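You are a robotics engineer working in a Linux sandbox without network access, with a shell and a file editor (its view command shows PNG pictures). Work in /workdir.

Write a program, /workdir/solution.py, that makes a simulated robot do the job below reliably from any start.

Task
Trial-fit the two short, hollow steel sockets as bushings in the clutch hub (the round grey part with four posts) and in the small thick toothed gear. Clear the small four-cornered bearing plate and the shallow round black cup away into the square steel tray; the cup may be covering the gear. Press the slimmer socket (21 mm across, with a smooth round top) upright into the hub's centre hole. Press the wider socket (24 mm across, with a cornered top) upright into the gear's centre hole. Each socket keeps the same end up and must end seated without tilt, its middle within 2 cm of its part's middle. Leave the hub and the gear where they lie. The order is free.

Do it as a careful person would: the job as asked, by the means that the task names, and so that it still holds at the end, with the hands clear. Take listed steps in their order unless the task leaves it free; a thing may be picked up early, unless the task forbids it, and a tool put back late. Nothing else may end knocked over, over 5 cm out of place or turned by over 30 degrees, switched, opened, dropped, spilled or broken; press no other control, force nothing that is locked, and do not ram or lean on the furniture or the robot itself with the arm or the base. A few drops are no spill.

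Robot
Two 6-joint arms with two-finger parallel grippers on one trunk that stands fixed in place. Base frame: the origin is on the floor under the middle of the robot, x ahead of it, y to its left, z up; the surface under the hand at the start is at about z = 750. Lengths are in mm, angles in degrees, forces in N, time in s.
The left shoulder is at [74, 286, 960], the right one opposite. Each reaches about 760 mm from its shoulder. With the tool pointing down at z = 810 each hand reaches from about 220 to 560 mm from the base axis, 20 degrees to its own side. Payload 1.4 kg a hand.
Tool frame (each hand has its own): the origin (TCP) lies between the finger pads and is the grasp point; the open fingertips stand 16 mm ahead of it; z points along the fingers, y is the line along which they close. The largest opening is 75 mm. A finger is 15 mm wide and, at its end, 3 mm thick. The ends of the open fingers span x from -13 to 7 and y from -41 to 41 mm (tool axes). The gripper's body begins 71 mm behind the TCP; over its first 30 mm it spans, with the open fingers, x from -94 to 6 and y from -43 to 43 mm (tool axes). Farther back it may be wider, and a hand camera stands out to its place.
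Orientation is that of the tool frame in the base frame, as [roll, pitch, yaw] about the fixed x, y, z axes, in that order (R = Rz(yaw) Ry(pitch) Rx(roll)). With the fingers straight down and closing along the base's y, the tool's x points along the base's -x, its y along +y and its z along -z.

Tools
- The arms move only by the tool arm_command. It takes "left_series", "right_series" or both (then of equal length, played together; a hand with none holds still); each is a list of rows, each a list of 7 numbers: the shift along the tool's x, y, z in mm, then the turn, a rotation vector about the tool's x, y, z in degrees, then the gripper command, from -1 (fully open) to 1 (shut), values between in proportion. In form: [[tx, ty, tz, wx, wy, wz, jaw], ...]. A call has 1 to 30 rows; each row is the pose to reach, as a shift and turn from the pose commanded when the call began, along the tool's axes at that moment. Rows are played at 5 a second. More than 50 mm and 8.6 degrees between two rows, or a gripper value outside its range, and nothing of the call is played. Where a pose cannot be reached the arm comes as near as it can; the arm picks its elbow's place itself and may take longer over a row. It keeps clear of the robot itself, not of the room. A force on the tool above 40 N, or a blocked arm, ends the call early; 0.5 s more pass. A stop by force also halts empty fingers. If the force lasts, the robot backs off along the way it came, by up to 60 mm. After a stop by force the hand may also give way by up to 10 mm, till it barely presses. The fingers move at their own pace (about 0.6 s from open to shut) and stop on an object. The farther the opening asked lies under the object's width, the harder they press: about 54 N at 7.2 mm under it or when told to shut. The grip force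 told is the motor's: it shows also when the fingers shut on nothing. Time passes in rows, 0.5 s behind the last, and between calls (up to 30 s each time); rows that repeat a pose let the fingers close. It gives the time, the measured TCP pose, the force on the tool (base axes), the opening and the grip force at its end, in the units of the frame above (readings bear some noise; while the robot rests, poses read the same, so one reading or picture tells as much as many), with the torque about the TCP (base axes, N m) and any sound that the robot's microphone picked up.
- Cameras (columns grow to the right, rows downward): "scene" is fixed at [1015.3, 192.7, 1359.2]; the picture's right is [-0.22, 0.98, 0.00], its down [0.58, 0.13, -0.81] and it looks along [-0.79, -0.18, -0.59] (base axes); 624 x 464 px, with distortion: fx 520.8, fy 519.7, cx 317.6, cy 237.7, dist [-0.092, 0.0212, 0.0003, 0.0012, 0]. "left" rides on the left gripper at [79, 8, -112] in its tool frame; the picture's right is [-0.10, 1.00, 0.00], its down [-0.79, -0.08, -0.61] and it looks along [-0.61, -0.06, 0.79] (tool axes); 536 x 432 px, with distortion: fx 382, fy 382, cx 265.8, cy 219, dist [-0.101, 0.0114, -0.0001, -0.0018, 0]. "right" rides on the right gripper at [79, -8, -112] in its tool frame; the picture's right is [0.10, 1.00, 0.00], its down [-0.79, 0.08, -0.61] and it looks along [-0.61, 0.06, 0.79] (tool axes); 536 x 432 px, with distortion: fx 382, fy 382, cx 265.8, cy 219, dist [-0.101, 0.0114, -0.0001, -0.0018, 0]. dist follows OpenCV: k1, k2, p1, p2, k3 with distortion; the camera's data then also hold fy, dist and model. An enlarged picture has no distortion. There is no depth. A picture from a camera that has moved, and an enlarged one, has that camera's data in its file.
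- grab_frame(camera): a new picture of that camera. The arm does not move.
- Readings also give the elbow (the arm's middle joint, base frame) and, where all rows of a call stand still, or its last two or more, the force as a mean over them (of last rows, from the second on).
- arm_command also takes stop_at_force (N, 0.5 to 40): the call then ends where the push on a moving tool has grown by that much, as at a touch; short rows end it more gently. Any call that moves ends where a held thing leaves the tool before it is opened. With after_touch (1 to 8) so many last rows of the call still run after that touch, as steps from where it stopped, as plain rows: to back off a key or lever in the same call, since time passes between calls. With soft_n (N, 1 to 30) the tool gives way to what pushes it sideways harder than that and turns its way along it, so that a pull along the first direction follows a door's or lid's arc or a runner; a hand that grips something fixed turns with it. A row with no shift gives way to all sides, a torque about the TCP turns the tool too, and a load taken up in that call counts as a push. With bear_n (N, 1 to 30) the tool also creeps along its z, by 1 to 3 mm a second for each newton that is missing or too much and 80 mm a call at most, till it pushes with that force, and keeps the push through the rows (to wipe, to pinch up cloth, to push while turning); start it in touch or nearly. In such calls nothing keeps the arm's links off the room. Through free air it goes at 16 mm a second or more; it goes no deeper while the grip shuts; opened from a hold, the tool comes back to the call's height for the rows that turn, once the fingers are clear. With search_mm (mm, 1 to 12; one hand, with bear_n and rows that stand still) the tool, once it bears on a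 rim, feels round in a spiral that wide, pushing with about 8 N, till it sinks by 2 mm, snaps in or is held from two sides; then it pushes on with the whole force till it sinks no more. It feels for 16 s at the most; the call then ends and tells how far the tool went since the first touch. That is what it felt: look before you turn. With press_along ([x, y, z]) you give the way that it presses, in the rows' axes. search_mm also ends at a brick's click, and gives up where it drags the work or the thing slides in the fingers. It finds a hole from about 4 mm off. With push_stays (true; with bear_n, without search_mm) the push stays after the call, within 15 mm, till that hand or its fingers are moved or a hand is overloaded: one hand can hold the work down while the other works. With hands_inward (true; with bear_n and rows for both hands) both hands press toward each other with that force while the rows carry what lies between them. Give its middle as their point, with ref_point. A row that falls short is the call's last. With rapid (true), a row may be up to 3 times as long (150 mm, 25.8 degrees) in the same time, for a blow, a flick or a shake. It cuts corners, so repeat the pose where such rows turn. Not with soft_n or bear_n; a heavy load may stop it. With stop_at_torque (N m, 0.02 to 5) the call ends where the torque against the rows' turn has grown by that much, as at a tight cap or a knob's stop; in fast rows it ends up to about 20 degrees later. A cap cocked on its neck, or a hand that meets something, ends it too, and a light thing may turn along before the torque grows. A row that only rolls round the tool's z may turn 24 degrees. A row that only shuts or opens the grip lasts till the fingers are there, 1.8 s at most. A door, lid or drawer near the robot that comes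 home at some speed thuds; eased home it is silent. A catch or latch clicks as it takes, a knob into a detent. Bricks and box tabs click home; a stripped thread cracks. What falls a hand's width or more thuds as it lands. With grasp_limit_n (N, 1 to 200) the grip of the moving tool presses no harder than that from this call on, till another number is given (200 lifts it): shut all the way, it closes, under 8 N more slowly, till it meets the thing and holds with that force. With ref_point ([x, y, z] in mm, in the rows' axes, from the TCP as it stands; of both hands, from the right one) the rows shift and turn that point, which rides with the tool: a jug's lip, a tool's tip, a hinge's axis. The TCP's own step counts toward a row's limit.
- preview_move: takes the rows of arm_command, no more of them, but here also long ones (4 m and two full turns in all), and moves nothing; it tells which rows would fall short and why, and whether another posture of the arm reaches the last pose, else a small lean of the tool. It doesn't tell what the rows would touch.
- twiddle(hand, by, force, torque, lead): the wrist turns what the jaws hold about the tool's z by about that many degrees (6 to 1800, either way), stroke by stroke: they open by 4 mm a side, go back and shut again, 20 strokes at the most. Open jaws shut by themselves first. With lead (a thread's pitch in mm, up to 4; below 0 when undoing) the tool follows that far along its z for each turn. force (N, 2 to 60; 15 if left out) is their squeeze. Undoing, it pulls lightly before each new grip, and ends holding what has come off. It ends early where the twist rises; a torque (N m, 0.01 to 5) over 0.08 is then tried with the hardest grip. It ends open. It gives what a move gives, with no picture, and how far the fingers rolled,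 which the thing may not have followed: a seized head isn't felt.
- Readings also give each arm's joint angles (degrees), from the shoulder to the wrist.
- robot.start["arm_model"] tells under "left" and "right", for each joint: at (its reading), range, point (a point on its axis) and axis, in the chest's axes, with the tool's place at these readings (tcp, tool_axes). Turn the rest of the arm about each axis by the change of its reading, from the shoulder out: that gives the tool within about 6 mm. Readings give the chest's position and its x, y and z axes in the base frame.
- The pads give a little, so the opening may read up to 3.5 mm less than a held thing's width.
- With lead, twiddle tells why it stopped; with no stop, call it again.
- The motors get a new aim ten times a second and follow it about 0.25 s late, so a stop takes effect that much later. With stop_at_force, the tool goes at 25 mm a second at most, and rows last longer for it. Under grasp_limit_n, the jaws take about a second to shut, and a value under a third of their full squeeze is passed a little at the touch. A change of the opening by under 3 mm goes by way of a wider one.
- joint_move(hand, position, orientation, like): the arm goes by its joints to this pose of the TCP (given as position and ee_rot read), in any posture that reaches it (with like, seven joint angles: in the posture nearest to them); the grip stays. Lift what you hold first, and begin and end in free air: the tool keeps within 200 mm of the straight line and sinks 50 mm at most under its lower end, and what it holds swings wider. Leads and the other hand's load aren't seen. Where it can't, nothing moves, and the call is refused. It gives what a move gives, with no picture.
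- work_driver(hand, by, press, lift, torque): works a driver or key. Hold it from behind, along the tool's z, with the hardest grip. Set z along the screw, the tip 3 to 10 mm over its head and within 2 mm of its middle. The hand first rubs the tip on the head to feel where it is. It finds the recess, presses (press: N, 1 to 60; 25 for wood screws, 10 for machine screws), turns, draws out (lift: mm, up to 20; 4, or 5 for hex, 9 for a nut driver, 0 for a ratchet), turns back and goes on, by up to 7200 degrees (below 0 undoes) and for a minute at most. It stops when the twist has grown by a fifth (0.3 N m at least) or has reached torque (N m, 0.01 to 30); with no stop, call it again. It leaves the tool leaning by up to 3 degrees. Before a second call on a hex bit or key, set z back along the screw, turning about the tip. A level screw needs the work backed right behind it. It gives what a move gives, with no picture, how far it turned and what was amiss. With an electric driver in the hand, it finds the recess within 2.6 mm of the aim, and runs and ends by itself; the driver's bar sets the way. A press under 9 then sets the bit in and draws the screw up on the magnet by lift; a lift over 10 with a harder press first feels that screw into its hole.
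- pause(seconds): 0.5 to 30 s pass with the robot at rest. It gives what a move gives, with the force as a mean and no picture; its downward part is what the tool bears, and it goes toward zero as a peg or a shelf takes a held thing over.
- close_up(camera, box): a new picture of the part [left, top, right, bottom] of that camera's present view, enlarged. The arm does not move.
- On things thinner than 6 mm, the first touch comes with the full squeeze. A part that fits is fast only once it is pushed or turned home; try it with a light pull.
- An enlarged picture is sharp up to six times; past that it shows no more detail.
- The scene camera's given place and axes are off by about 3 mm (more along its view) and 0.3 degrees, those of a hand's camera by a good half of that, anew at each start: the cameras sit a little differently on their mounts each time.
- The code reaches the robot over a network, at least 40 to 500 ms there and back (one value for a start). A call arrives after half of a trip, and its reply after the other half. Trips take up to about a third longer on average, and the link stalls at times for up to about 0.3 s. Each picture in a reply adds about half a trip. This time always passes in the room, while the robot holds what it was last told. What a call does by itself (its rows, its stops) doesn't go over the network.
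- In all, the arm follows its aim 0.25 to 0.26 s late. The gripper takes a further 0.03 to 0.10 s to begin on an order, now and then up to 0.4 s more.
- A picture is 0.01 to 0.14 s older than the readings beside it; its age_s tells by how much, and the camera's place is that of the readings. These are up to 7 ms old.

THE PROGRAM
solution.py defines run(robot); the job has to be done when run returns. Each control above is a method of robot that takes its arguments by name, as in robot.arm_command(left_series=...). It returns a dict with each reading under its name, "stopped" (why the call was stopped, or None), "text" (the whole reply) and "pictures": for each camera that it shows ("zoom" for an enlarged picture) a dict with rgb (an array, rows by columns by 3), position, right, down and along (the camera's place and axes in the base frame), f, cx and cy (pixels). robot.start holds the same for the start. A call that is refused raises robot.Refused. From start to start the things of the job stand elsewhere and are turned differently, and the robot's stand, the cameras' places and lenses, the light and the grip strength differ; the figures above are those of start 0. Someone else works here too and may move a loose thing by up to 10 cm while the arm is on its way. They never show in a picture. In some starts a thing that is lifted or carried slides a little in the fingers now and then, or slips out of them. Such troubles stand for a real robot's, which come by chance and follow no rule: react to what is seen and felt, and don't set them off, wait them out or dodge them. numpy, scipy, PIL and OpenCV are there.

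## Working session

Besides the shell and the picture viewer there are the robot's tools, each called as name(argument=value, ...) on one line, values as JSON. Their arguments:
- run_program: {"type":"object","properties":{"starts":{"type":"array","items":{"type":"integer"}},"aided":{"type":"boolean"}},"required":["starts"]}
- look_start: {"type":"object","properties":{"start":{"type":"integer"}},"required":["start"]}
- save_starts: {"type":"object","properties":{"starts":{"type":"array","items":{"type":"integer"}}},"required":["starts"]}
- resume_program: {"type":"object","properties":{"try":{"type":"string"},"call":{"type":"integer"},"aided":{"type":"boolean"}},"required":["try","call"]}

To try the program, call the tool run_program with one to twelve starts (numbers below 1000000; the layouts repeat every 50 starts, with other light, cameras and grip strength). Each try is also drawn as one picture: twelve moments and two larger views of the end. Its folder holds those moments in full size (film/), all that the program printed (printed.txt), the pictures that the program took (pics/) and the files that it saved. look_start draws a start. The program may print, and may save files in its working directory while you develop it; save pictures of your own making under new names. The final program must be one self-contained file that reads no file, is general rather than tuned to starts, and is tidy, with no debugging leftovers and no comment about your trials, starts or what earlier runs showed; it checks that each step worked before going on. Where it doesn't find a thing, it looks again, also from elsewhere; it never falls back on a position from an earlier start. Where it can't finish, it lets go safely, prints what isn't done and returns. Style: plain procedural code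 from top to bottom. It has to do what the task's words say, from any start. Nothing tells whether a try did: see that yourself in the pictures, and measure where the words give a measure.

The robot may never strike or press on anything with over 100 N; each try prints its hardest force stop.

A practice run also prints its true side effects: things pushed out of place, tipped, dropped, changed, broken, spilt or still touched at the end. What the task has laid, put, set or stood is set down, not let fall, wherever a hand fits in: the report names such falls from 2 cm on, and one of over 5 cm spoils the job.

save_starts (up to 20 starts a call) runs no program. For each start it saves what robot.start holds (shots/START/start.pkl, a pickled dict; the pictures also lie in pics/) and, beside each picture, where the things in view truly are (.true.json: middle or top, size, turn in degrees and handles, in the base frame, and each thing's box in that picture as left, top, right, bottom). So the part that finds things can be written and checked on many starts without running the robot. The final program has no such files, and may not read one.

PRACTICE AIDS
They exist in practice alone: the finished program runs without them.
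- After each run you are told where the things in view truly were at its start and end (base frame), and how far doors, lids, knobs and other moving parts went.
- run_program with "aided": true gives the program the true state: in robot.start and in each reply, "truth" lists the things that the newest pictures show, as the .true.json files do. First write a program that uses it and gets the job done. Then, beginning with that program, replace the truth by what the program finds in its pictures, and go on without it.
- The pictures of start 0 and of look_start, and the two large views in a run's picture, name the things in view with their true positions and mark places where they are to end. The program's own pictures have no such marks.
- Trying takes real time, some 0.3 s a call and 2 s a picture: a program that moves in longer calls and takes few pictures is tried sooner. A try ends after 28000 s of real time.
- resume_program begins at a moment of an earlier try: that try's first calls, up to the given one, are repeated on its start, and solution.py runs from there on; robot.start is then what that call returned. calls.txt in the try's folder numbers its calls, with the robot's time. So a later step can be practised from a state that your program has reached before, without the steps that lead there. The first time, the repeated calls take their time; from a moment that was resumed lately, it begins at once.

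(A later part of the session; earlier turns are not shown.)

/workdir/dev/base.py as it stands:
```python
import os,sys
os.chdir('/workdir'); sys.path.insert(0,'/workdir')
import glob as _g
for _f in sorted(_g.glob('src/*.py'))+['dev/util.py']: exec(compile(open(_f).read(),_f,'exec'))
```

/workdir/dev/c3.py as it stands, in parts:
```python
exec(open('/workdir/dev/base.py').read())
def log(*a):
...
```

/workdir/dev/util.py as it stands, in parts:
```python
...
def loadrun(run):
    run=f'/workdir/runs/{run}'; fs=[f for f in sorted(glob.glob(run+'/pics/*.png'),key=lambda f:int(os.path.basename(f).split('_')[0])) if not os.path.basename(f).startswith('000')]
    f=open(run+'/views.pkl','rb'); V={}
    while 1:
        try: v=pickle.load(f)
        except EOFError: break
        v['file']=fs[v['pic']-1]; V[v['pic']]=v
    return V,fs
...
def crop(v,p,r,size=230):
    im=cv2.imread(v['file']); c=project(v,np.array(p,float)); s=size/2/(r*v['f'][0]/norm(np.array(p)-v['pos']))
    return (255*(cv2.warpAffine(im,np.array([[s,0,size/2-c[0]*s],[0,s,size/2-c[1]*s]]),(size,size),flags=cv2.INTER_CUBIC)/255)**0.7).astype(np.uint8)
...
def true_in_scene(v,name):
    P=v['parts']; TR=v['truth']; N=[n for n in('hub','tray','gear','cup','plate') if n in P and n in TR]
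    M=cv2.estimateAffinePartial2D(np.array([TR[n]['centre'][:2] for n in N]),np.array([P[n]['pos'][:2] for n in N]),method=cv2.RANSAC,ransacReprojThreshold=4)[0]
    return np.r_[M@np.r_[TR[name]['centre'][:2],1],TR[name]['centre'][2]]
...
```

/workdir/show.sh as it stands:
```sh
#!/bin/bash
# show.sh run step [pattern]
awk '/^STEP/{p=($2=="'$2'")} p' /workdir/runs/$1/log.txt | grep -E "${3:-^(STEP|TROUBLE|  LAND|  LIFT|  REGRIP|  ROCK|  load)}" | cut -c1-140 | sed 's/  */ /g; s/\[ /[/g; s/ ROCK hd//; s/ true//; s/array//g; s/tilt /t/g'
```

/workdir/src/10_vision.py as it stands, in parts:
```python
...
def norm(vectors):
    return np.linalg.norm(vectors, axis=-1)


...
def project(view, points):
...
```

run_program(starts=[1,4,9,13,16,20,26,39], aided=true)

```text
start 1: the program ran to its end; ended at 753 s after 581 calls; force stops 0; side effects: socket tipped; picture: runs/033_start1/film.png
truly, at the start (base frame, mm): clutch lifter plate middle [650.0, 69.0, 756.0], turned -90.0 degrees; steel soaking tray middle [408.0, 279.0, 770.0], turned -124.0 degrees; socket middle [464.0, 134.0, 764.0], turned 44.0 degrees; clutch hub middle [560.0, 80.0, 766.0], turned -90.0 degrees; oil spinner cup middle [460.0, -60.0, 772.0], turned -90.0 degrees; socket middle [364.0, -118.0, 764.0], turned -124.0 degrees; primary drive gear middle [460.0, -60.0, 757.0], turned -90.0 degrees; wire brush middle [365.0, -420.0, 770.0], turned 88.0 degrees; blue plastic scraper middle [474.0, -394.0, 761.0], turned 85.0 degrees
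truly, at the end (base frame, mm): clutch lifter plate middle [650.0, 69.0, 756.0], turned -90.0 degrees; steel soaking tray middle [408.0, 279.0, 770.0], turned -124.0 degrees; socket middle [553.0, 79.0, 775.0], turned 95.0 degrees; clutch hub middle [560.0, 80.0, 766.0], turned -90.0 degrees; oil spinner cup middle [434.0, 260.0, 761.0], turned -69.0 degrees; socket middle [461.0, -59.0, 765.0], turned -31.0 degrees; primary drive gear middle [461.0, -59.0, 757.0], turned -90.0 degrees; wire brush middle [365.0, -420.0, 770.0], turned 88.0 degrees; oily grey rag middle [390.0, -700.0, 758.0], its own corners [[451.0, -623.0, 751.0], [485.0, -712.0, 751.0], [361.0, -806.0, 751.0], [301.0, -689.0, 749.0]], 72% lying open; blue plastic scraper middle [474.0, -394.0, 761.0], turned 85.0 degrees
Starting over: test drop
Starting over: the slim socket does not stand in the hub
Starting over: the slim socket is not as it was thought to be
Starting over: the slim socket is not as it was thought to be
Starting over: the slim socket is not as it was thought to be
Starting over: the slim socket is not as it was thought to be
Starting over: the slim socket is not as it was thought to be
Starting over: the slim socket is not as it was thought to be
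Starting over: test drop
Starting over: the wide socket is not as it was thought to be
Starting over: the wide socket does not stand in the gear
Not done: slim
real 1057 s, cpu 195, calls 581, pics 431

start 4: the program ran to its end; ended at 1068 s after 817 calls; force stops 0; side effects: none; picture: runs/033_start4/film.png
truly, at the start (base frame, mm): clutch lifter plate middle [650.0, -31.0, 756.0], turned -90.0 degrees; steel soaking tray middle [424.0, 184.0, 770.0], turned -161.0 degrees; socket middle [472.0, -41.0, 764.0], turned -7.0 degrees; clutch hub middle [560.0, -20.0, 766.0], turned -90.0 degrees; oil spinner cup middle [460.0, -160.0, 772.0], turned -90.0 degrees; socket middle [325.0, -226.0, 764.0], turned -51.0 degrees; primary drive gear middle [460.0, -160.0, 757.0], turned -90.0 degrees; wire brush middle [365.0, -520.0, 770.0], turned 88.0 degrees; used clutch spring middle [688.0, -157.0, 762.0], turned -123.0 degrees
truly, at the end (base frame, mm): clutch lifter plate middle [650.0, -31.0, 756.0], turned -90.0 degrees; steel soaking tray middle [424.0, 184.0, 770.0], turned -161.0 degrees; socket middle [475.0, -37.0, 768.0], turned 47.0 degrees; clutch hub middle [475.0, -37.0, 766.0], turned -88.0 degrees; oil spinner cup middle [456.0, 196.0, 761.0], turned -14.0 degrees; socket middle [461.0, -160.0, 765.0], turned 4.0 degrees; primary drive gear middle [461.0, -160.0, 757.0], turned -92.0 degrees; wire brush middle [365.0, -521.0, 770.0], turned 88.0 degrees; blue plastic scraper middle [474.0, -494.0, 761.0], turned 85.0 degrees; oily grey rag middle [390.0, -800.0, 758.0], its own corners [[451.0, -723.0, 751.0], [485.0, -812.0, 751.0], [361.0, -906.0, 751.0], [301.0, -789.0, 749.0]], 72% lying open
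Starting over: the right arm was stopped: stopped in row 12 (right hand): the held thing left the tool; the commanded pose is now the measured one
Starting over: test drop
Starting over: the slim socket does not stand in the hub
Starting over: test drop
Starting over: the slim socket did not go in
Starting over: test drop
All done.
real 1439 s, cpu 221, calls 817, pics 502

start 9: the program ran to its end; ended at 587 s after 431 calls; force stops 0; side effects: none; picture: runs/033_start9/film.png
truly, at the start (base frame, mm): clutch lifter plate middle [650.0, 69.0, 756.0], turned -90.0 degrees; steel soaking tray middle [499.0, 249.0, 770.0], turned -90.0 degrees; socket middle [351.0, 206.0, 764.0], turned 47.0 degrees; clutch hub middle [510.0, 58.0, 766.0], turned -83.0 degrees; oil spinner cup middle [460.0, -60.0, 772.0], turned -90.0 degrees; socket middle [455.0, -136.0, 764.0], turned -180.0 degrees; primary drive gear middle [460.0, -60.0, 757.0], turned -90.0 degrees; wire brush middle [365.0, -420.0, 770.0], turned 88.0 degrees
truly, at the end (base frame, mm): clutch lifter plate middle [650.0, 69.0, 756.0], turned -90.0 degrees; steel soaking tray middle [500.0, 249.0, 770.0], turned -90.0 degrees; socket middle [511.0, 58.0, 768.0], turned 55.0 degrees; clutch hub middle [511.0, 58.0, 766.0], turned -80.0 degrees; oil spinner cup middle [461.0, 253.0, 761.0], turned -55.0 degrees; socket middle [460.0, -61.0, 765.0], turned -50.0 degrees; primary drive gear middle [460.0, -60.0, 757.0], turned -90.0 degrees; oily grey rag middle [390.0, -700.0, 758.0], its own corners [[451.0, -623.0, 751.0], [485.0, -712.0, 751.0], [361.0, -806.0, 751.0], [301.0, -689.0, 749.0]], 72% lying open; wire brush middle [365.0, -420.0, 770.0], turned 88.0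 degrees
Starting over: the slim socket is not as it was thought to be
Starting over: test drop
Starting over: test drop
Starting over: test drop
All done.
real 885 s, cpu 161, calls 431, pics 286

start 13: the program ran to its end; ended at 643 s after 562 calls; force stops 0; side effects: socket tipped; socket tipped; picture: runs/033_start13/film.png
truly, at the start (base frame, mm): clutch lifter plate middle [650.0, -31.0, 756.0], turned -90.0 degrees; steel soaking tray middle [425.0, 262.0, 770.0], turned -50.0 degrees; socket middle [516.0, 67.0, 764.0], turned -39.0 degrees; clutch hub middle [512.0, -23.0, 766.0], turned -98.0 degrees; oil spinner cup middle [460.0, -160.0, 772.0], turned -90.0 degrees; socket middle [386.0, -128.0, 764.0], turned 153.0 degrees; primary drive gear middle [460.0, -160.0, 757.0], turned -90.0 degrees; used clutch spring middle [688.0, -157.0, 762.0], turned -123.0 degrees; wire brush middle [365.0, -520.0, 770.0], turned 88.0 degrees; used clutch spring middle [698.0, -141.0, 762.0], turned -123.0 degrees; used clutch spring middle [708.0, -125.0, 762.0], turned -123.0 degrees; low round stool middle [666.0, 303.0, 833.0], turned -90.0 degrees
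truly, at the end (base frame, mm): clutch lifter plate middle [650.0, -31.0, 756.0], turned -90.0 degrees; steel soaking tray middle [425.0, 262.0, 770.0], turned -50.0 degrees; socket middle [518.0, 0.0, 774.0], turned -7.0 degrees; clutch hub middle [512.0, -23.0, 766.0], turned -98.0 degrees; oil spinner cup middle [476.0, 259.0, 761.0], turned -46.0 degrees; socket middle [424.0, -87.0, 760.0], turned -40.0 degrees; primary drive gear middle [460.0, -160.0, 757.0], turned -90.0 degrees; wire brush middle [365.0, -520.0, 770.0], turned 88.0 degrees; blue plastic scraper middle [474.0, -494.0, 761.0], turned 85.0 degrees; oily grey rag middle [390.0, -800.0, 758.0], its own corners [[451.0, -723.0, 751.0], [485.0, -812.0, 751.0], [361.0, -906.0, 751.0], [301.0, -789.0, 749.0]], 72% lying open
Starting over: test drop
Starting over: test drop
Starting over: no hand reaches both the slim socket and the hub
Starting over: no hand reaches both the slim socket and the hub
Starting over: no hand reaches both the slim socket and the hub
Starting over: no hand reaches both the slim socket and the hub
Starting over: the slim socket does not stand in the hub
Starting over: no hand reaches both the slim socket and the hub
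Starting over: test drop
Starting over: the wide socket is not as it was thought to be
Starting over: no hand reaches both the wide socket and the gear
Starting over: the wide socket does not stand in the gear
Starting over: the wide socket is not as it was thought to be
Starting over: no hand reaches both the wide socket and the gear
Starting over: the wide socket is not as it was thought to be
Starting over: the wide socket is not as it was thought to be
Not done: slim, wide
real 1051 s, cpu 264, calls 562, pics 454

start 16: the program ran to its end; ended at 645 s after 542 calls; force stops 1, the hardest at 42 N; side effects: socket tipped; picture: runs/033_start16/film.png
truly, at the start (base frame, mm): clutch lifter plate middle [600.0, 19.0, 756.0], turned -90.0 degrees; steel soaking tray middle [374.0, 274.0, 770.0], turned 166.0 degrees; socket middle [333.0, 6.0, 764.0], turned 117.0 degrees; clutch hub middle [408.0, 94.0, 766.0], turned -1.0 degrees; oil spinner cup middle [410.0, -110.0, 772.0], turned -90.0 degrees; socket middle [341.0, -218.0, 764.0], turned -101.0 degrees; primary drive gear middle [410.0, -110.0, 757.0], turned -90.0 degrees; wire brush middle [315.0, -470.0, 770.0], turned 88.0 degrees; used clutch spring middle [638.0, -107.0, 762.0], turned -123.0 degrees; blue plastic scraper middle [424.0, -444.0, 761.0], turned 85.0 degrees; low round stool middle [616.0, 353.0, 833.0], turned -90.0 degrees; used clutch spring middle [648.0, -91.0, 762.0], turned -123.0 degrees; small nut middle [654.0, 193.0, 752.0], turned -80.0 degrees; used clutch spring middle [658.0, -75.0, 762.0], turned -123.0 degrees; used clutch spring middle [690.0, -77.0, 770.0], turned -90.0 degrees
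truly, at the end (base frame, mm): clutch lifter plate middle [600.0, 19.0, 756.0], turned -90.0 degrees; steel soaking tray middle [374.0, 274.0, 770.0], turned 166.0 degrees; socket middle [386.0, 96.0, 769.0], turned 172.0 degrees; clutch hub middle [408.0, 94.0, 766.0], turned -1.0 degrees; oil spinner cup middle [406.0, 266.0, 761.0], turned -46.0 degrees; socket middle [356.0, -213.0, 760.0], turned 167.0 degrees; primary drive gear middle [410.0, -110.0, 757.0], turned -90.0 degrees; wire brush middle [315.0, -470.0, 770.0], turned 88.0 degrees; oily grey rag middle [340.0, -750.0, 758.0], its own corners [[401.0, -673.0, 751.0], [435.0, -762.0, 751.0], [311.0, -856.0, 751.0], [251.0, -739.0, 749.0]], 72% lying open; blue plastic scraper middle [424.0, -444.0, 761.0], turned 85.0 degrees
Starting over: the slim socket is not as it was thought to be
Starting over: test drop
Starting over: the slim socket does not stand in the hub
Starting over: the slim socket is not as it was thought to be
Starting over: no hand reaches both the slim socket and the hub
Starting over: no hand reaches both the slim socket and the hub
Starting over: no hand reaches both the slim socket and the hub
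Starting over: the slim socket is not as it was thought to be
Starting over: test drop
Starting over: the wide socket does not stand in the gear
Starting over: the wide socket is not as it was thought to be
Starting over: no hand gets round the fallen wide socket
Starting over: no hand gets round the fallen wide socket
Starting over: no hand gets round the fallen wide socket
Starting over: no hand gets round the fallen wide socket
Starting over: the right arm was stopped: stopped in row 3 (right hand): the force on the tool passed its limit at 42 N (the readings are from after the stop); the commanded pose is now the measured one
Not done: slim, wide
real 1074 s, cpu 256, calls 542, pics 446

start 20: the program ran to its end; ended at 601 s after 541 calls; force stops 0; side effects: socket tipped; picture: runs/033_start20/film.png
truly, at the start (base frame, mm): clutch lifter plate middle [650.0, -31.0, 756.0], turned -90.0 degrees; steel soaking tray middle [431.0, 262.0, 770.0], turned 80.0 degrees; socket middle [399.0, -161.0, 764.0], turned 39.0 degrees; clutch hub middle [469.0, 3.0, 766.0], turned 21.0 degrees; oil spinner cup middle [460.0, -160.0, 772.0], turned -90.0 degrees; socket middle [543.0, -240.0, 764.0], turned 45.0 degrees; primary drive gear middle [460.0, -160.0, 757.0], turned -90.0 degrees; wire brush middle [365.0, -520.0, 770.0], turned 88.0 degrees; low round stool middle [666.0, 303.0, 833.0], turned -90.0 degrees
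truly, at the end (base frame, mm): clutch lifter plate middle [650.0, -31.0, 756.0], turned -90.0 degrees; steel soaking tray middle [431.0, 262.0, 770.0], turned 80.0 degrees; socket middle [407.0, -111.0, 764.0], turned -171.0 degrees; clutch hub middle [539.0, 56.0, 766.0], turned 23.0 degrees; oil spinner cup middle [448.0, -119.0, 767.0], turned -102.0 degrees; socket middle [543.0, -240.0, 764.0], turned 45.0 degrees; primary drive gear middle [460.0, -160.0, 757.0], turned -90.0 degrees; wire brush middle [365.0, -520.0, 770.0], turned 88.0 degrees; blue plastic scraper middle [474.0, -494.0, 761.0], turned 85.0 degrees; oily grey rag middle [390.0, -800.0, 758.0], its own corners [[451.0, -723.0, 751.0], [485.0, -812.0, 751.0], [361.0, -906.0, 751.0], [301.0, -789.0, 749.0]], 72% lying open
Starting over: the left arm was stopped: stopped in row 10 (left hand): the held thing left the tool; the commanded pose is now the measured one
Starting over: the cup is not where it was thought to be
Starting over: the cup is not where it was thought to be
Starting over: the cup is not where it was thought to be
Starting over: the cup is not where it was thought to be
Starting over: the cup is not where it was thought to be
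Starting over: the cup is not where it was thought to be
Starting over: the cup is not where it was thought to be
Starting over: test drop
Starting over: no hand gets round the fallen slim socket
Starting over: no hand gets round the fallen slim socket
Starting over: no hand gets round the fallen slim socket
Starting over: no hand gets round the fallen slim socket
Starting over: no hand gets round the fallen slim socket
Starting over: no hand gets round the fallen slim socket
Starting over: no hand gets round the fallen slim socket
Not done: cup, slim, wide
real 1019 s, cpu 257, calls 541, pics 425

start 26: the program ran to its end; ended at 816 s after 693 calls; force stops 0; side effects: socket tipped; socket tipped; picture: runs/033_start26/film.png
truly, at the start (base frame, mm): clutch lifter plate middle [550.0, 19.0, 756.0], turned -90.0 degrees; steel soaking tray middle [333.0, 207.0, 770.0], turned 104.0 degrees; socket middle [348.0, -53.0, 764.0], turned 15.0 degrees; clutch hub middle [460.0, 30.0, 766.0], turned -90.0 degrees; oil spinner cup middle [360.0, -110.0, 772.0], turned -90.0 degrees; socket middle [279.0, -75.0, 764.0], turned -177.0 degrees; primary drive gear middle [360.0, -110.0, 757.0], turned -90.0 degrees; low round stool middle [566.0, 353.0, 833.0], turned -90.0 degrees; small nut middle [604.0, 193.0, 752.0], turned -80.0 degrees; socket extension bar middle [644.0, 52.0, 763.0], turned -90.0 degrees; used clutch spring middle [608.0, -75.0, 762.0], turned -123.0 degrees; used clutch spring middle [598.0, -91.0, 762.0], turned -123.0 degrees; used clutch spring middle [588.0, -107.0, 762.0], turned -123.0 degrees; wire brush middle [265.0, -470.0, 770.0], turned 88.0 degrees; used clutch spring middle [640.0, -77.0, 770.0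], turned -90.0 degrees
truly, at the end (base frame, mm): clutch lifter plate middle [550.0, 19.0, 756.0], turned -90.0 degrees; steel soaking tray middle [333.0, 207.0, 770.0], turned 104.0 degrees; socket middle [314.0, -52.0, 759.0], turned 106.0 degrees; clutch hub middle [460.0, 30.0, 766.0], turned -90.0 degrees; oil spinner cup middle [346.0, -50.0, 765.0], turned -80.0 degrees; socket middle [269.0, -95.0, 760.0], turned -102.0 degrees; primary drive gear middle [360.0, -110.0, 757.0], turned -90.0 degrees; wire brush middle [265.0, -470.0, 770.0], turned 88.0 degrees; oily grey rag middle [290.0, -750.0, 758.0], its own corners [[351.0, -673.0, 751.0], [385.0, -762.0, 751.0], [261.0, -856.0, 751.0], [201.0, -739.0, 749.0]], 72% lying open; blue plastic scraper middle [374.0, -444.0, 761.0], turned 85.0 degrees
Starting over: the left arm was stopped: stopped in row 12 (left hand): the held thing left the tool; the commanded pose is now the measured one
Starting over: the cup is not where it was thought to be
Starting over: the cup is not where it was thought to be
Starting over: the cup is not where it was thought to be
Starting over: the cup is not where it was thought to be
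Starting over: the cup is not where it was thought to be
Starting over: the cup is not where it was thought to be
Starting over: the cup is not where it was thought to be
Starting over: the slim socket does not stand in the hub
Starting over: the slim socket is not as it was thought to be
Starting over: the slim socket is not as it was thought to be
Starting over: the slim socket is not as it was thought to be
Starting over: no hand gets round the fallen slim socket
Starting over: no hand gets round the fallen slim socket
Starting over: no hand gets round the fallen slim socket
Starting over: no hand gets round the fallen slim socket
Starting over: test drop
Starting over: no hand reaches both the wide socket and the gear
Starting over: no hand reaches both the wide socket and the gear
Starting over: no hand reaches both the wide socket and the gear
Starting over: no hand reaches both the wide socket and the gear
Starting over: no hand reaches both the wide socket and the gear
Starting over: no hand reaches both the wide socket and the gear
Starting over: no hand reaches both the wide socket and the gear
Not done: cup, slim, wide
real 1238 s, cpu 310, calls 693, pics 593

start 39: the program ran to its end; ended at 805 s after 563 calls; force stops 0; side effects: socket tipped; picture: runs/033_start39/film.png
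truly, at the start (base frame, mm): clutch lifter plate middle [700.0, 19.0, 756.0], turned -90.0 degrees; steel soaking tray middle [461.0, 253.0, 770.0], turned -52.0 degrees; socket middle [409.0, -86.0, 764.0], turned 144.0 degrees; clutch hub middle [481.0, 23.0, 766.0], turned 26.0 degrees; oil spinner cup middle [510.0, -110.0, 772.0], turned -90.0 degrees; socket middle [525.0, -282.0, 764.0], turned -98.0 degrees; primary drive gear middle [510.0, -110.0, 757.0], turned -90.0 degrees; wire brush middle [415.0, -470.0, 770.0], turned 88.0 degrees
truly, at the end (base frame, mm): clutch lifter plate middle [700.0, 19.0, 756.0], turned -90.0 degrees; steel soaking tray middle [461.0, 253.0, 770.0], turned -52.0 degrees; socket middle [482.0, 23.0, 768.0], turned 163.0 degrees; clutch hub middle [482.0, 23.0, 766.0], turned 28.0 degrees; oil spinner cup middle [510.0, 247.0, 761.0], turned -55.0 degrees; socket middle [551.0, -253.0, 760.0], turned -22.0 degrees; primary drive gear middle [510.0, -110.0, 757.0], turned -90.0 degrees; wire brush middle [414.0, -470.0, 770.0], turned 88.0 degrees; oily grey rag middle [440.0, -750.0, 758.0], its own corners [[501.0, -673.0, 751.0], [535.0, -762.0, 751.0], [411.0, -856.0, 751.0], [351.0, -739.0, 749.0]], 72% lying open
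Starting over: the slim socket is not as it was thought to be
Starting over: test drop
Starting over: test drop
Starting over: test drop
Starting over: the wide socket is not as it was thought to be
Starting over: the wide socket is not as it was thought to be
Starting over: the wide socket is not as it was thought to be
Starting over: the wide socket does not stand in the gear
Starting over: the wide socket is not as it was thought to be
Starting over: the wide socket is not as it was thought to be
Starting over: no hand reaches both the wide socket and the gear
Not done: wide
real 1123 s, cpu 220, calls 563, pics 408
```

```bash
cd /workdir && for s in 9 13 39; do echo == $s; grep -E "^(STEP|TROUBLE|SURVEY|  plan|  sighted (slim|wide))" runs/033_start$s/log.txt | sed 's/np.float64//g; s/\(\.[0-9][0-9]\)[0-9]*/\1/g; s/  */ /g' | cut -c1-150 | uniq | tail -n +5; done
```

```text
== 9
STEP slim
 plan slim ((0.15), ('left', (-12.6), 21))
 plan slim ((0.17), ('left', (-12.6), 24))
 sighted slim ('slim', 0) [368.7 207.9 750. ] [17.3 2.1 0. ] 0.16 yaw 33.5
TROUBLE the slim socket is not as it was thought to be
SURVEY w true [ 455 -136 764] t0 seen (([ 454, -138, 750]), 0) | s true [372 139 764] t0 seen (([371, 138, 750]), 0)
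STEP slim
 plan slim ((0.16), ('left', (-44.0), 24))
 sighted slim ('slim', 0) [372.1 137.7 750. ] [ 0.3 -0.5 0. ] 0.82 yaw 16.6
 sighted slim ('slim', 0) [372.2 137.5 750. ] [ 0.1 -0.1 0. ] 0.87 yaw 16.5
TROUBLE test drop
SURVEY w true [ 455 -136 764] t0 seen (([ 454, -138, 750]), 0) | s true [370 139 764] t0 seen (([370, 138, 750]), 0)
STEP slim
 plan slim ((0.16), ('left', (-43.3), 24))
 sighted slim ('slim', 0) [370.5 138.4 750. ] [ 0.3 -0.5 0. ] 0.83 yaw 16.5
 sighted slim ('slim', 0) [370.5 138.4 750. ] [ 0.1 -0.1 0. ] 0.86 yaw 16.4
TROUBLE test drop
SURVEY w true [ 455 -136 764] t0 seen (([ 454, -138, 750]), 0) | s true [369 139 764] t0 seen (([369, 138, 750]), 0)
STEP slim
 plan slim ((0.16), ('left', (-43.3), 24))
 sighted slim ('slim', 0) [370. 137.7 750. ] [ 0.4 -0.5 0. ] 0.82 yaw 16.7
 sighted slim ('slim', 0) [369.9 137.9 750. ] [-0.1 0.1 0. ] 0.86 yaw 16.9
SURVEY w true [ 455 -136 764] t0 seen (([ 454, -138, 750]), 0) | s true [511 58 768] t0 seen (([511, 56, 754]), 0)
STEP wide
 plan wide ((0.05), ('right', (0.6), 12))
 plan wide ((0.06), ('right', (0.6), 15))
 sighted wide ('wide', 0) [ 454.8 -137.9 750. ] [0.4 0.3 0. ] 0.74 yaw 60.1
 sighted wide ('wide', 0) [ 454.8 -138. 750. ] [-0. -0.1 0. ] 0.79 yaw 0.3
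TROUBLE test drop
SURVEY w true [453 -98 764] t2 seen (([452, -99, 750]), 0) | s true [511 58 768] t0 seen (([511, 56, 754]), 0)
STEP wide
 plan wide ((0.59), ('right', (77.2), 21))
 sighted wide ('wide', 0) [452.2 -98.7 750. ] [0.2 1.2 0. ] 0.8 yaw 17.4
 sighted wide ('wide', 0) [452.2 -98.7 750. ] [-0. -0. 0.] 0.82 yaw 17.6
SURVEY w true [460 -61 765] t0 seen (([459, -62, 750]), 0) | s true [511 58 768] t0 seen (([511, 56, 754]), 0)
== 13
SURVEY w true [ 386 -128 764] t0 seen (([ 383, -127, 750]), 0) | s true [516 67 764] t0 seen (([513, 67, 750]), 0)
STEP slim
 plan slim ((0.38), ('right', (25.9), 30))
 plan slim ((0.34), ('right', (25.9), 27))
 sighted slim ('slim', 0) [514. 68.1 750. ] [0.3 0.2 0. ] 0.81 yaw 20.9
 sighted slim ('slim', 0) [513.7 68. 750. ] [-0.3 -0.1 0. ] 0.84 yaw 20.7
TROUBLE test drop
SURVEY w true [ 386 -128 764] t0 seen (([ 383, -127, 750]), 0) | s true [514 66 764] t0 seen (([511, 67, 750]), 0)
STEP slim
 plan slim ((0.42), ('right', (14.5), 30))
 sighted slim ('slim', 0) [511.6 67.3 750. ] [-0.3 -0.1 0. ] 0.75 yaw 20.2
 sighted slim ('slim', 0) [512.2 67.6 750. ] [0.5 0.3 0. ] 0.82 yaw 21.2
TROUBLE test drop
SURVEY w true [ 386 -128 764] t0 seen (([ 383, -127, 750]), 0) | s true [518 0 774] t55 seen (([158, -20, 750]), 0)
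STEP slim
 plan slim (inf, None)
TROUBLE no hand reaches both the slim socket and the hub
SURVEY w true [ 386 -128 764] t0 seen (([ 383, -127, 750]), 0) | s true [518 0 774] t55 seen (([157, -20, 750]), 0)
STEP slim
 plan slim (inf, None)
TROUBLE no hand reaches both the slim socket and the hub
SURVEY w true [ 386 -128 764] t0 seen (([ 383, -127, 750]), 0) | s true [518 0 774] t55 seen (([157, -20, 750]), 0)
STEP slim
 plan slim (inf, None)
TROUBLE no hand reaches both the slim socket and the hub
SURVEY w true [ 386 -128 764] t0 seen (([ 383, -127, 750]), 0) | s true [518 0 774] t55 seen (([157, -20, 750]), 0)
STEP slim
 plan slim (inf, None)
TROUBLE no hand reaches both the slim socket and the hub
SURVEY w true [ 386 -128 764] t0 seen (([ 383, -127, 750]), 0) | s true [518 0 774] t55 seen (([509, -22, 761]), 0)
STEP slim
 plan slim ((0.29), ('right', (60.0), 24))
 plan slim ((0.23), ('right', (60.0), 24))
TROUBLE the slim socket does not stand in the hub
SURVEY w true [ 386 -128 764] t0 seen (([ 383, -127, 750]), 0) | s true [518 0 774] t55 seen (([157, -20, 750]), 0)
STEP slim
 plan slim (inf, None)
TROUBLE no hand reaches both the slim socket and the hub
SURVEY w true [ 386 -128 764] t0 seen (([ 383, -127, 750]), 0) | s true [518 0 774] t55 seen (([158, -19, 750]), 0)
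STEP wide
 plan wide ((0.00), ('right', (32.5), 12))
 sighted wide ('wide', 0) [ 383.6 -127.1 750. ] [-0. 0.2 0. ] 0.77 yaw 32.8
 sighted wide ('wide', 0) [ 383.6 -127.2 750. ] [-0. -0.1 0. ] 0.78 yaw 32.8
TROUBLE test drop
SURVEY w true [424 -87 760] t80 seen (([421, -86, 750]), 90) | s true [518 0 774] t55 seen (([158, -19, 750]), 0)
STEP wide
 plan wide ((10.24), ('right', (69.5), -3))
 plan wide ((5.30), ('right', (69.5), -18))
 sighted wide ('wide', 0) [420.5 -89.3 750. ] [-1.4 -3.1 0. ] 0.42 yaw 52.0
TROUBLE the wide socket is not as it was thought to be
SURVEY w true [424 -87 760] t80 seen (([164, -18, 750]), 0) | s true [518 0 774] t55 seen (([430, -79, 750]), 0)
STEP wide
 plan wide (inf, None)
TROUBLE no hand reaches both the wide socket and the gear
SURVEY w true [424 -87 760] t80 seen (([ 457, -159, 757]), 0) | s true [518 0 774] t55 seen (([157, -20, 750]), 0)
STEP wide
 plan wide ((0.04), ('right', (0.0), 12))
TROUBLE the wide socket does not stand in the gear
SURVEY w true [424 -87 760] t80 seen (([421, -86, 750]), 90) | s true [518 0 774] t55 seen (([158, -19, 750]), 0)
STEP wide
 plan wide ((10.31), ('right', (69.2), -3))
 plan wide ((5.35), ('right', (69.2), -18))
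 sighted wide ('wide', 90) [420.9 -85.6 750. ] [-0.9 0.6 0. ] 0.44 yaw 62.9
TROUBLE the wide socket is not as it was thought to be
SURVEY w true [424 -87 760] t80 seen (([158, -20, 750]), 0) | s true [518 0 774] t55 seen (([176, -13, 750]), 0)
STEP wide
 plan wide (inf, None)
TROUBLE no hand reaches both the wide socket and the gear
SURVEY w true [424 -87 760] t80 seen (([300, 147, 750]), 0) | s true [518 0 774] t55 seen (([157, -19, 750]), 0)
STEP wide
 plan wide ((0.01), ('right', (73.1), 12))
 sighted wide ('wide', 90) [308.9 161.4 750. ] [ 8.2 13.9 0. ] 0.29 yaw -89.1
TROUBLE the wide socket is not as it was thought to be
SURVEY w true [424 -87 760] t80 seen (([424, -78, 750]), 0) | s true [518 0 774] t55 seen (([157, -20, 749]), 0)
STEP wide
 plan wide ((0.02), ('right', (16.7), 12))
 sighted wide ('slim', 90) [419.9 -86.5 750. ] [-4.3 -8.1 0. ] 0.45 yaw 70.6
TROUBLE the wide socket is not as it was thought to be
SURVEY w true [424 -87 760] t80 seen (([158, -20, 750]), 0) | s true [518 0 774] t55 seen (([302, 34, 750]), 0)
== 39
SURVEY w true [ 525 -282 764] t0 seen (([ 529, -282, 750]), 0) | s true [409 -86 764] t0 seen (([412, -86, 750]), 0)
STEP slim
 plan slim ((0.13), ('left', (-47.6), 24))
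 plan slim ((0.09), ('left', (-47.6), 21))
 sighted slim ('slim', 0) [413.8 -80.3 750. ] [0.9 5.7 0. ] 0.12 yaw 4.2
TROUBLE the slim socket is not as it was thought to be
SURVEY w true [ 525 -282 764] t0 seen (([ 529, -282, 750]), 0) | s true [ 427 -175 764] t0 seen (([ 430, -175, 749]), 0)
STEP slim
 plan slim ((0.22), ('right', (27.5), 27))
 plan slim ((0.21), ('right', (27.5), 24))
 sighted slim ('slim', 0) [ 431.3 -174.8 750. ] [0.5 0.3 0. ] 0.82 yaw 28.2
 sighted slim ('slim', 0) [ 431.3 -174.8 750. ] [0. 0.1 0. ] 0.85 yaw 28.2
TROUBLE test drop
SURVEY w true [ 525 -282 764] t0 seen (([ 529, -282, 750]), 0) | s true [453 -85 764] t0 seen (([456, -84, 750]), 0)
STEP slim
 plan slim ((0.19), ('left', (-28.8), 24))
 plan slim ((0.21), ('left', (-28.8), 24))
 sighted slim ('slim', 0) [457.1 -85.2 750. ] [ 0.5 -0.4 0. ] 0.79 yaw 32.1
 sighted slim ('slim', 0) [457.2 -85.2 750. ] [0.1 0.1 0. ] 0.89 yaw 32.2
TROUBLE test drop
SURVEY w true [ 525 -282 764] t0 seen (([ 529, -282, 750]), 0) | s true [454 -89 764] t0 seen (([457, -88, 750]), 0)
STEP slim
 plan slim ((0.21), ('left', (-34.5), 24))
 plan slim ((0.22), ('left', (-34.5), 27))
 sighted slim ('slim', 0) [458.5 -88.8 750. ] [ 0.5 -0.1 0. ] 0.83 yaw 31.8
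 sighted slim ('slim', 0) [458.5 -88.6 750. ] [0. 0.2 0. ] 0.84 yaw 32.3
SURVEY w true [ 525 -282 764] t0 seen (([ 529, -282, 750]), 0) | s true [482 23 768] t0 seen (([486, 23, 754]), 0)
STEP wide
 plan wide ((0.05), ('right', (21.7), 15))
 sighted wide ('wide', 0) [ 529.6 -281.8 750. ] [0.5 0.3 0. ] 0.75 yaw 22.3
 sighted wide ('wide', 0) [ 529.8 -281.8 750. ] [0.1 0. 0. ] 0.77 yaw 22.3
TROUBLE test drop
SURVEY w true [ 551 -253 760] t80 seen (([ 555, -251, 750]), 90) | s true [482 23 768] t0 seen (([486, 23, 754]), 0)
STEP wide
 plan wide ((10.62), ('right', (83.3), 24))
 plan wide ((5.85), ('right', (83.3), -18))
 sighted wide ('wide', 90) [ 554.2 -253.6 750. ] [-0.9 -2. 0. ] 0.42 yaw 79.1
TROUBLE the wide socket is not as it was thought to be
SURVEY w true [ 551 -253 760] t80 seen (([ 413, -554, 750]), 0) | s true [482 23 768] t0 seen (([486, 23, 754]), 0)
STEP wide
 plan wide ((0.00), ('right', (-31.1), 12))
 plan wide ((0.00), ('right', (-31.1), 15))
 sighted wide ('wide', 90) [ 431.5 -552.5 750. ] [17.5 1.7 0. ] 0.23 yaw 86.0
TROUBLE the wide socket is not as it was thought to be
SURVEY w true [ 551 -253 760] t80 seen (([ 416, -508, 750]), 0) | s true [482 23 768] t0 seen (([486, 23, 754]), 0)
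STEP wide
 plan wide ((0.02), ('right', (-42.3), 15))
 sighted wide ('wide', 90) [ 436.8 -507.1 750. ] [20. 1.5 0. ] 0.28 yaw 86.8
TROUBLE the wide socket is not as it was thought to be
SURVEY w true [ 551 -253 760] t80 seen (([ 514, -109, 757]), 0) | s true [482 23 768] t0 seen (([486, 23, 754]), 0)
STEP wide
 plan wide ((0.06), ('right', (-0.0), 15))
 plan wide ((0.09), ('right', (-0.0), 15))
TROUBLE the wide socket does not stand in the gear
SURVEY w true [ 551 -253 760] t80 seen (([ 412, -564, 749]), 90) | s true [482 23 768] t0 seen (([486, 23, 754]), 0)
STEP wide
 plan wide ((3.36), ('right', (-93.1), 48))
 plan wide ((3.51), ('right', (-93.1), 48))
 sighted wide ('slim', 90) [ 399.6 -589.2 750. ] [-13.3 -25.1 0. ] 0.13 yaw -90.1
TROUBLE the wide socket is not as it was thought to be
SURVEY w true [ 551 -253 760] t80 seen (([ 410, -606, 750]), 180) | s true [482 23 768] t0 seen (([486, 23, 754]), 0)
STEP wide
 plan wide ((11.81), ('right', (-31.7), 48))
 plan wide ((11.77), ('right', (-31.7), 48))
 sighted wide ('slim', 180) [ 437. -605.8 750. ] [26.5 1.1 0. ] 0.21 yaw 5.5
TROUBLE the wide socket is not as it was thought to be
SURVEY w true [ 551 -253 760] t80 seen (([379, 305, 750]), 0) | s true [482 23 768] t0 seen (([486, 23, 754]), 0)
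STEP wide
 plan wide (inf, None)
TROUBLE no hand reaches both the wide socket and the gear
SURVEY w true [ 551 -253 760] t80 seen (([379, 305, 750]), 0) | s true [482 23 768] t0 seen (([486, 23, 754]), 0)
```

```bash
cd /workdir && grep -h "TRUE wide" runs/03[123]*/log.txt | awk '$5=="760.0]"||$5=="759.0]"||$5=="761.0]"{print $5,$7,$8,$9}' | sort | uniq -c; grep -h "TRUE slim" runs/03[123]*/log.txt | awk '$5=="760.0]"||$5=="759.0]"||$5=="761.0]"{print $5,$7,$8,$9}' | sort | uniq -c; cat > dev/e5.py <<'E'
exec(open('/workdir/dev/base.py').read())
ims=[]
for s,n,r in [(13,'wide',30),(39,'wide',30),(16,'wide',40),(1,'slim',45),(13,'slim',45),(16,'slim',45),(20,'cup',55),(26,'cup',55)]:
    V,fs=loadrun(f'033_start{s}'); vs=list(V.values()); end=vs[-1]['truth'][n]['centre']
    vs=[v for v in vs if n in v['truth'] and norm(np.subtract(v['truth'][n]['centre'],end))<(12 if s==16 else 3)]
    ref=[v for v in vs if len(v['parts'])>3][0]; p=true_in_scene(ref,n); col=[]
    for scene in (True,False):
        C=[v for v in vs if ('scene' in v['tag'])==scene and (abs(project(v,p)-[268,216])<170).all()]
        col.append(crop(max(C,key=lambda v:v['f'][0]/norm(v['pos']-p)),p,r,330) if C else np.zeros((330,330,3),np.uint8))
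    print(s,n,ref['truth'][n]['centre'],ref['truth'][n]['tilt']); ims+=col
cv2.imwrite('v/t.png',np.vstack([np.hstack(ims[i:i+4]) for i in (0,4,8,12)]))
E
python dev/e5.py
```

```text
      3 760.0] 80 [742.0, 778.0]
      9 760.0] 90 [745.0, 776.0]
      3 760.0] 90 [750.0, 771.0]
      1 759.0] 82 [744.0, 775.0]
      1 759.0] 86 [745.0, 773.0]
     10 759.0] 90 [745.0, 772.0]
      1 759.0] 90 [745.0, 773.0]
13 wide [424.0, -87.0, 760.0] 80
39 wide [551.0, -253.0, 760.0] 80
16 wide [354.0, -212.0, 760.0] 90
1 slim [553.0, 79.0, 775.0] 88
13 slim [518.0, 0.0, 774.0] 55
16 slim [386.0, 96.0, 769.0] 0
20 cup [448.0, -119.0, 767.0] 22
26 cup [346.0, -50.0, 765.0] 18
```

View /workdir/v/t.png

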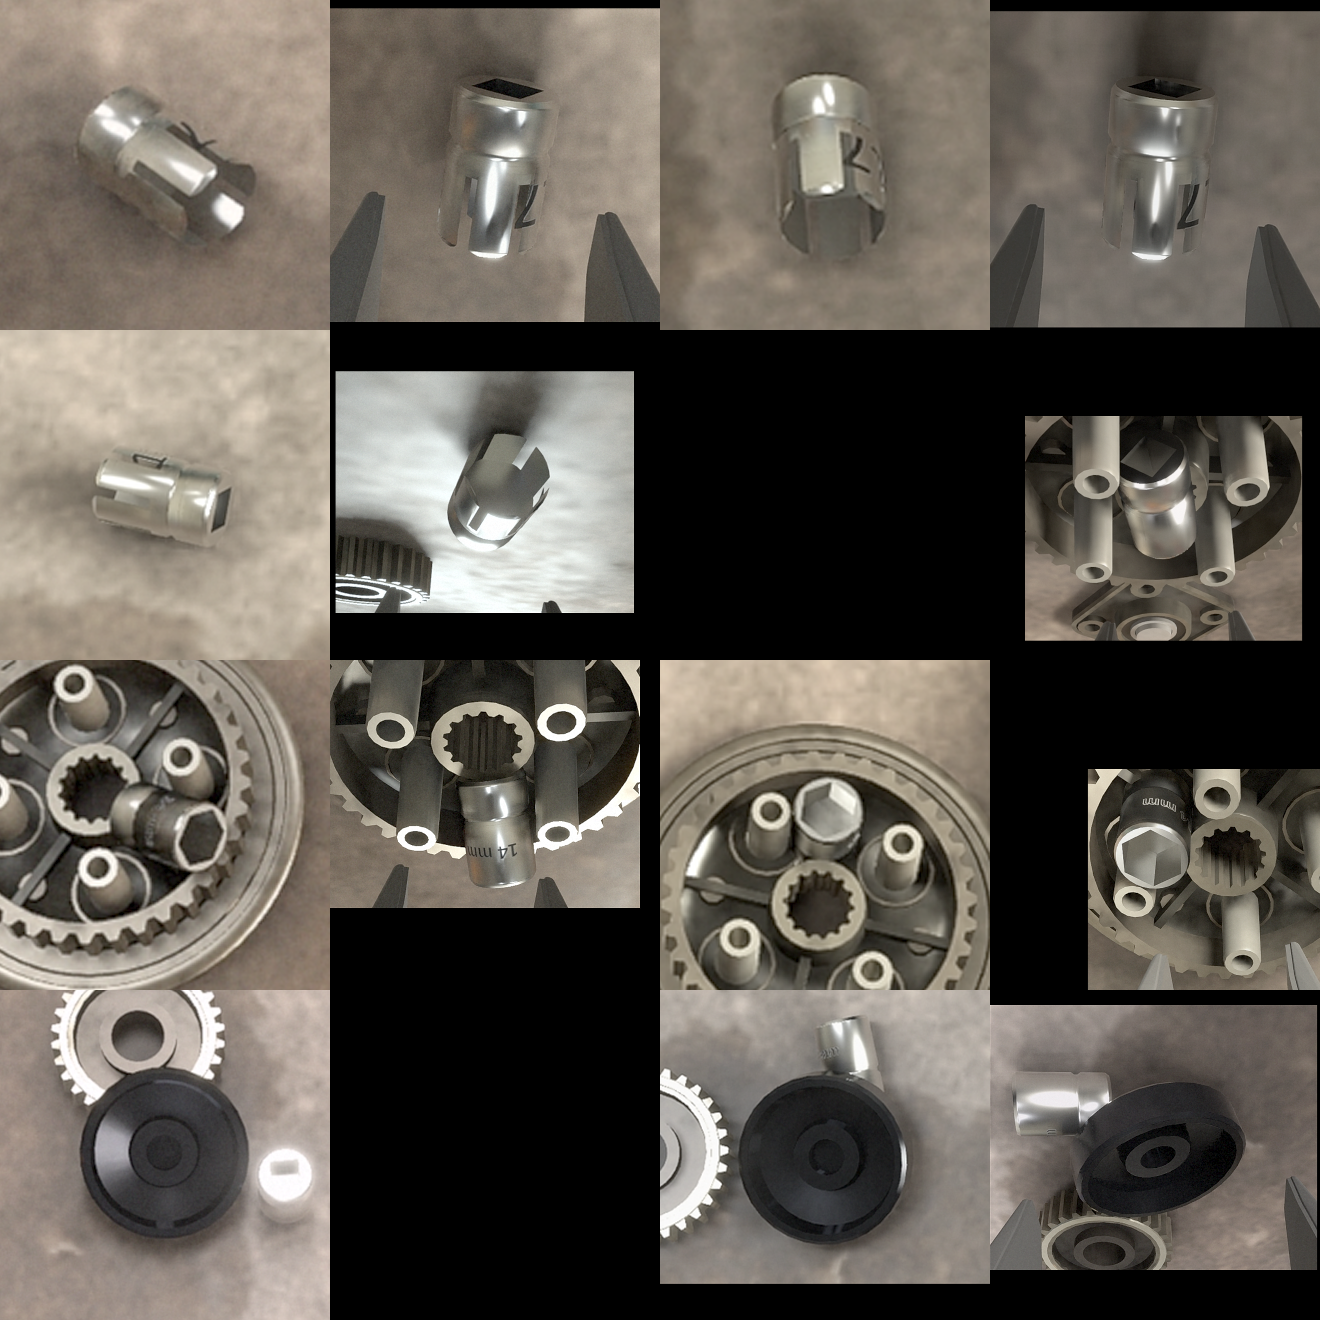

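```bash
cd /workdir && f(){ sed 's/np.float64//g; s/\(\.[0-9][0-9]\)[0-9]*/\1/g; s/  */ /g' | cut -c1-170 | uniq; }; grep -E "^(STEP|TROUBLE|SURVEY|  plan|  sighted (slim|wide))" runs/033_start16/log.txt | tail -32 | f; tail -60 runs/033_start16/log.txt | grep -B22 "force on the tool" | head -24 | f; ./show.sh 033_start4 slim | tail -70 | cut -c1-100
```

```text
 plan wide ((0.10), ('right', (0.0), 12))
TROUBLE the wide socket does not stand in the gear
SURVEY w true [ 354 -212 760] t90 seen (([243, 152, 749]), 90) | s true [386 96 769] t0 seen (([ 350, -215, 750]), 90)
STEP wide
 plan wide ((5.06), ('left', (2.1), -21))
 plan wide ((5.18), ('left', (2.1), -21))
 sighted wide ('wide', 90) [256.6 159.4 750. ] [13.1 6.7 0. ] 0.23 yaw -83.1
TROUBLE the wide socket is not as it was thought to be
SURVEY w true [ 354 -212 760] t90 seen (([270, 196, 749]), 90) | s true [386 96 769] t0 seen (([ 350, -215, 750]), 90)
STEP wide
 plan wide (inf, None)
TROUBLE no hand gets round the fallen wide socket
SURVEY w true [ 354 -212 760] t90 seen (([270, 196, 749]), 90) | s true [386 96 769] t0 seen (([ 350, -215, 750]), 90)
STEP wide
 plan wide (inf, None)
TROUBLE no hand gets round the fallen wide socket
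SURVEY w true [ 354 -212 760] t90 seen (([270, 196, 749]), 90) | s true [386 96 769] t0 seen (([ 350, -215, 750]), 90)
STEP wide
 plan wide (inf, None)
TROUBLE no hand gets round the fallen wide socket
SURVEY w true [ 354 -212 760] t90 seen (([270, 196, 749]), 90) | s true [386 96 769] t0 seen (([ 350, -215, 750]), 90)
STEP wide
 plan wide (inf, None)
TROUBLE no hand gets round the fallen wide socket
SURVEY w true [ 354 -212 760] t90 seen (([ 350, -215, 750]), 90) | s true [386 96 769] t0 seen (([276, 296, 750]), 0)
STEP wide
 plan wide ((1.63), ('right', (82.5), 48))
 plan wide ((1.66), ('right', (82.5), 48))
 sighted wide ('wide', 90) [ 348.3 -215.1 750. ] [-2.4 0.1 0. ] 0.74 yaw -103.0
TROUBLE the right arm was stopped: stopped in row 3 (right hand): the force on the tool passed its limit at 42 N (the readings are from after the stop); the commanded pos
SURVEY w true [ 356 -213 760] t90 seen (([ 352, -215, 750]), 90) | s true [386 96 769] t0 seen (([276, 297, 750]), 0)
 zoom pic 418 scene
 zoom pic 419 scene
 options [((0.45), 'slim', array([ 350., -216.]), 90), ((0.44), 'wide', array([ 351., -215.]), 90), ((0.3), 'slim', array([277., 297.]), 0), ((0.29), 'wide', array([271.,
SURVEY w true [ 354 -212 760] t90 seen (([ 350, -215, 750]), 90) | s true [386 96 769] t0 seen (([276, 296, 750]), 0)
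STEP wide
 plan wide ((1.63), ('right', (82.5), 48))
 #504 t598 r 16 [340.9, -312.0, 1011.9] F [0.8, -0.3, 1.3] gap 74.4 0.1 
 look pic 420 r 729 tool [ 334.3 -314.6 1011.9] [-6.1 -1.6 2.7] shift [-6.6 -2.6 -0. ] [-2.1 1.9 3.5]
 #506 t603 r 21 [355.0, -221.7, 835.0] F [2.1, -0.6, 0.7] gap 74.4 0.1 
 look pic 421 r 102 tool [ 349.3 -226.7 837.7] [ 80.2 -51.1 1.4] shift [-5.7 -5. 2.7] [-1. -1.8 4.6]
 plan wide ((1.66), ('right', (82.5), 48))
 #508 t607 r 9 [352.1, -214.0, 795.2] F [-1.7, -0.7, 0.7] gap 32.8 0.0 
 #509 t609 r 5 [357.0, -217.3, 796.0] F [-1.5, 1.8, 1.5] gap 32.8 0.0 
 look pic 422 r 72 tool [ 350.6 -221.5 798. ] [ 83. -48.3 -0.5] shift [-6.4 -4.2 2. ] [-1.1 -1.8 4.4]
 zoom pic 423 right
 sighted wide ('wide', 90) [ 348.3 -215.1 750. ] [-2.4 0.1 0. ] 0.74 yaw -103.0
 #512 t612 r 6 [354.1, -217.3, 787.3] F [3.0, -2.2, -1.3] gap 32.8 0.0 
 look pic 424 r 64 tool [ 347.6 -223.1 788.2] [ 77.2 -47.5 -0.1] shift [-6.5 -5.8 0.9] [-1.1 -1.6 4.7]
 #514 t614 r 7 [356.6, -217.6, 775.9] F [-3.7, 0.5, 15.0] gap 32.8 0.1 
 #515 t616 r 6 [357.2, -218.8, 772.9] F [-3.8, 3.5, 26.6] gap 32.8 0.0 
 #516 t618 r 5 [356.0, -219.0, 769.4] F [-5.1, 5.6, 33.2] gap 32.8 0.1 
 look pic 425 r 49 tool [ 350.6 -223. 775.6] [ 76.2 -45.9 -0.2] shift [-5.4 -4. 6.2] [-1.1 -1.3 4. ]
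 #518 t619 r 6 [353.1, -222.9, 770.2] F [-2.0, 1.5, 7.1] gap 32.8 0.0 EXTRA {'stopped': 'stopped in row 3 (right hand): the force on the tool passed its limit at 42 N (th
 TRUE wide [356.0, -213.0, 760.0] 167.0 90 [745.0, 776.0]
STEP slim
TROUBLE test drop
STEP slim
STEP slim
TROUBLE the slim socket does not stand in the hub
STEP slim
STEP slim
TROUBLE test drop
STEP slim
 load [0. 0.4 0.1] 0.84 [2.3 0.4 -2.1] [0. -0.1 0.1] 0.86
 LAND 6 [3.4 1.8 1.3]
 12 t6 [3.9 1.3 0.7] ph -5 Fz 17.1 [4 2 17] H-89 yaw -19 t6
 LIFT True [(([-0.1, -0.1, 0. ]), 0.96), (([-0.3, 0.1, 11.9]), 0.42)]
 load [0. 0. -0.1] 0.9 [0.9 -0. -1.2] [-0. 0.5 -0.2] 0.87
 LAND 6 [1.3 -1.7 0.6]
 52 t6 [2. -1.6 0.5] ph 5 Fz 16.6 [3 1 17] H-89 yaw 20 t6
 52 t6 [2.7 -1.3 0.5] ph 5 Fz 17.8 [3 2 17] H-89 yaw 20 t6
 47 t6 [3.5 -0.2 0.5] ph 0 Fz 18.0 [3 3 17] H-89 yaw 16 t6
 LIFT True [(([-0.1, -0. , -0.1]), 0.98), (([-2.4, -2.5, 12.9]), 0.29)]
 load [0. 0. 0.] 0.93 [1.4 0. -1.7] [-0. 0.7 0.4] 0.93
 LAND 2 [-0.9 -0.4 0.2]
 12 t6 [0.3 -0.3 0.6] ph -5 Fz 16.8 [1 0 17] H-89 yaw -20 t6
 12 t6 [1.7 -0.3 0.6] ph -5 Fz 17.3 [3 0 17] H-89 yaw -19 t6
 17 t6 [2.6 -1.1 0.6] ph -0 Fz 17.7 [4 0 17] H-89 yaw -15 t6
 22 t6 [4.8 -1.7 0.5] ph 5 Fz 18.4 [6 0 17] H-89 yaw -10 t6
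 LIFT True [(([-0.1, -0.1, 0.1]), 0.98), (([1.7, -0.4, 7.8]), 0.6)]
 load [-0. 0.1 0.2] 0.88 [2.7 0.1 -1.1] [-0. -2.8 -0.1] 0.88
 LAND 4 [-1.3 -0.8 -0. ]
 52 t6 [-0.1 -1. 0.7] ph 5 Fz 15.9 [1 0 16] H-89 yaw 20 t6
 52 t6 [1.2 -0.8 0.7] ph 5 Fz 18.4 [2 1 17] H-89 yaw 20 t6
 47 t6 [3.1 0.3 0.7] ph 0 Fz 18.1 [3 3 17] H-89 yaw 15 t6
 LIFT True [(([-0. , -0.1, -0.1]), 0.98), (([-0.1, -0.1, -0.1]), 0.98)]
TROUBLE the slim socket did not go in
STEP slim
 load [0. 0. 0.4] 0.87 [1.2 0. -0.7] [0. 0.2 0. ] 0.92
 LAND 2 [-2.7 -0.3 -1. ]
 12 t6 [-1.9 1.4 -0.3] ph -5 Fz 16.0 [-1 1 16] H-89 yaw 11 t6
 12 t6 [-1.1 0.9 -0.3] ph -5 Fz 18.2 [0 1 16] H-89 yaw 11 t6
 17 t6 [-0.9 0.6 -0.5] ph -0 Fz 18.0 [0 0 16] H-89 yaw 15 t6
 22 t6 [-0.8 0.8 -0.5] ph 5 Fz 17.5 [0 0 16] H-89 yaw 20 t6
 27 t6 [-0.6 0.9 -0.5] ph -5 Fz 17.9 [0 1 16] H-89 yaw -19 t6
 32 t6 [-0.5 0.8 -0.5] ph 0 Fz 18.4 [0 1 16] H-89 yaw -14 t6
 37 t6 [-0.3 0.7 -0.5] ph 5 Fz 18.6 [0 1 16] H-89 yaw -10 t6
 42 t6 [-0.4 0.4 -1.2] ph -5 Fz 19.5 [0 1 15] H-89 yaw -3 t6
 47 t2 [0.1 0.1 -10.5] ph -1 Fz 15.0 [1 0 6] H-88 yaw 0 t2
 REGRIP [6.5 0.6 36.6] 16.8 [0 0 5] H-88 yaw 0 t0
 47 t0 [0.5 0.7 -14.7] ph -0 Fz 19.7 [0 0 2] H-89 yaw 1 t0
 47 t0 [0.9 0.7 -15.1] ph -0 Fz 20.8 [0 0 2] H-88 yaw 0 t0
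 LIFT True [(([0.2, -0.2, -0.2]), 0.85), (([8.4, 3.3, 6.7]), 0.21)]
```

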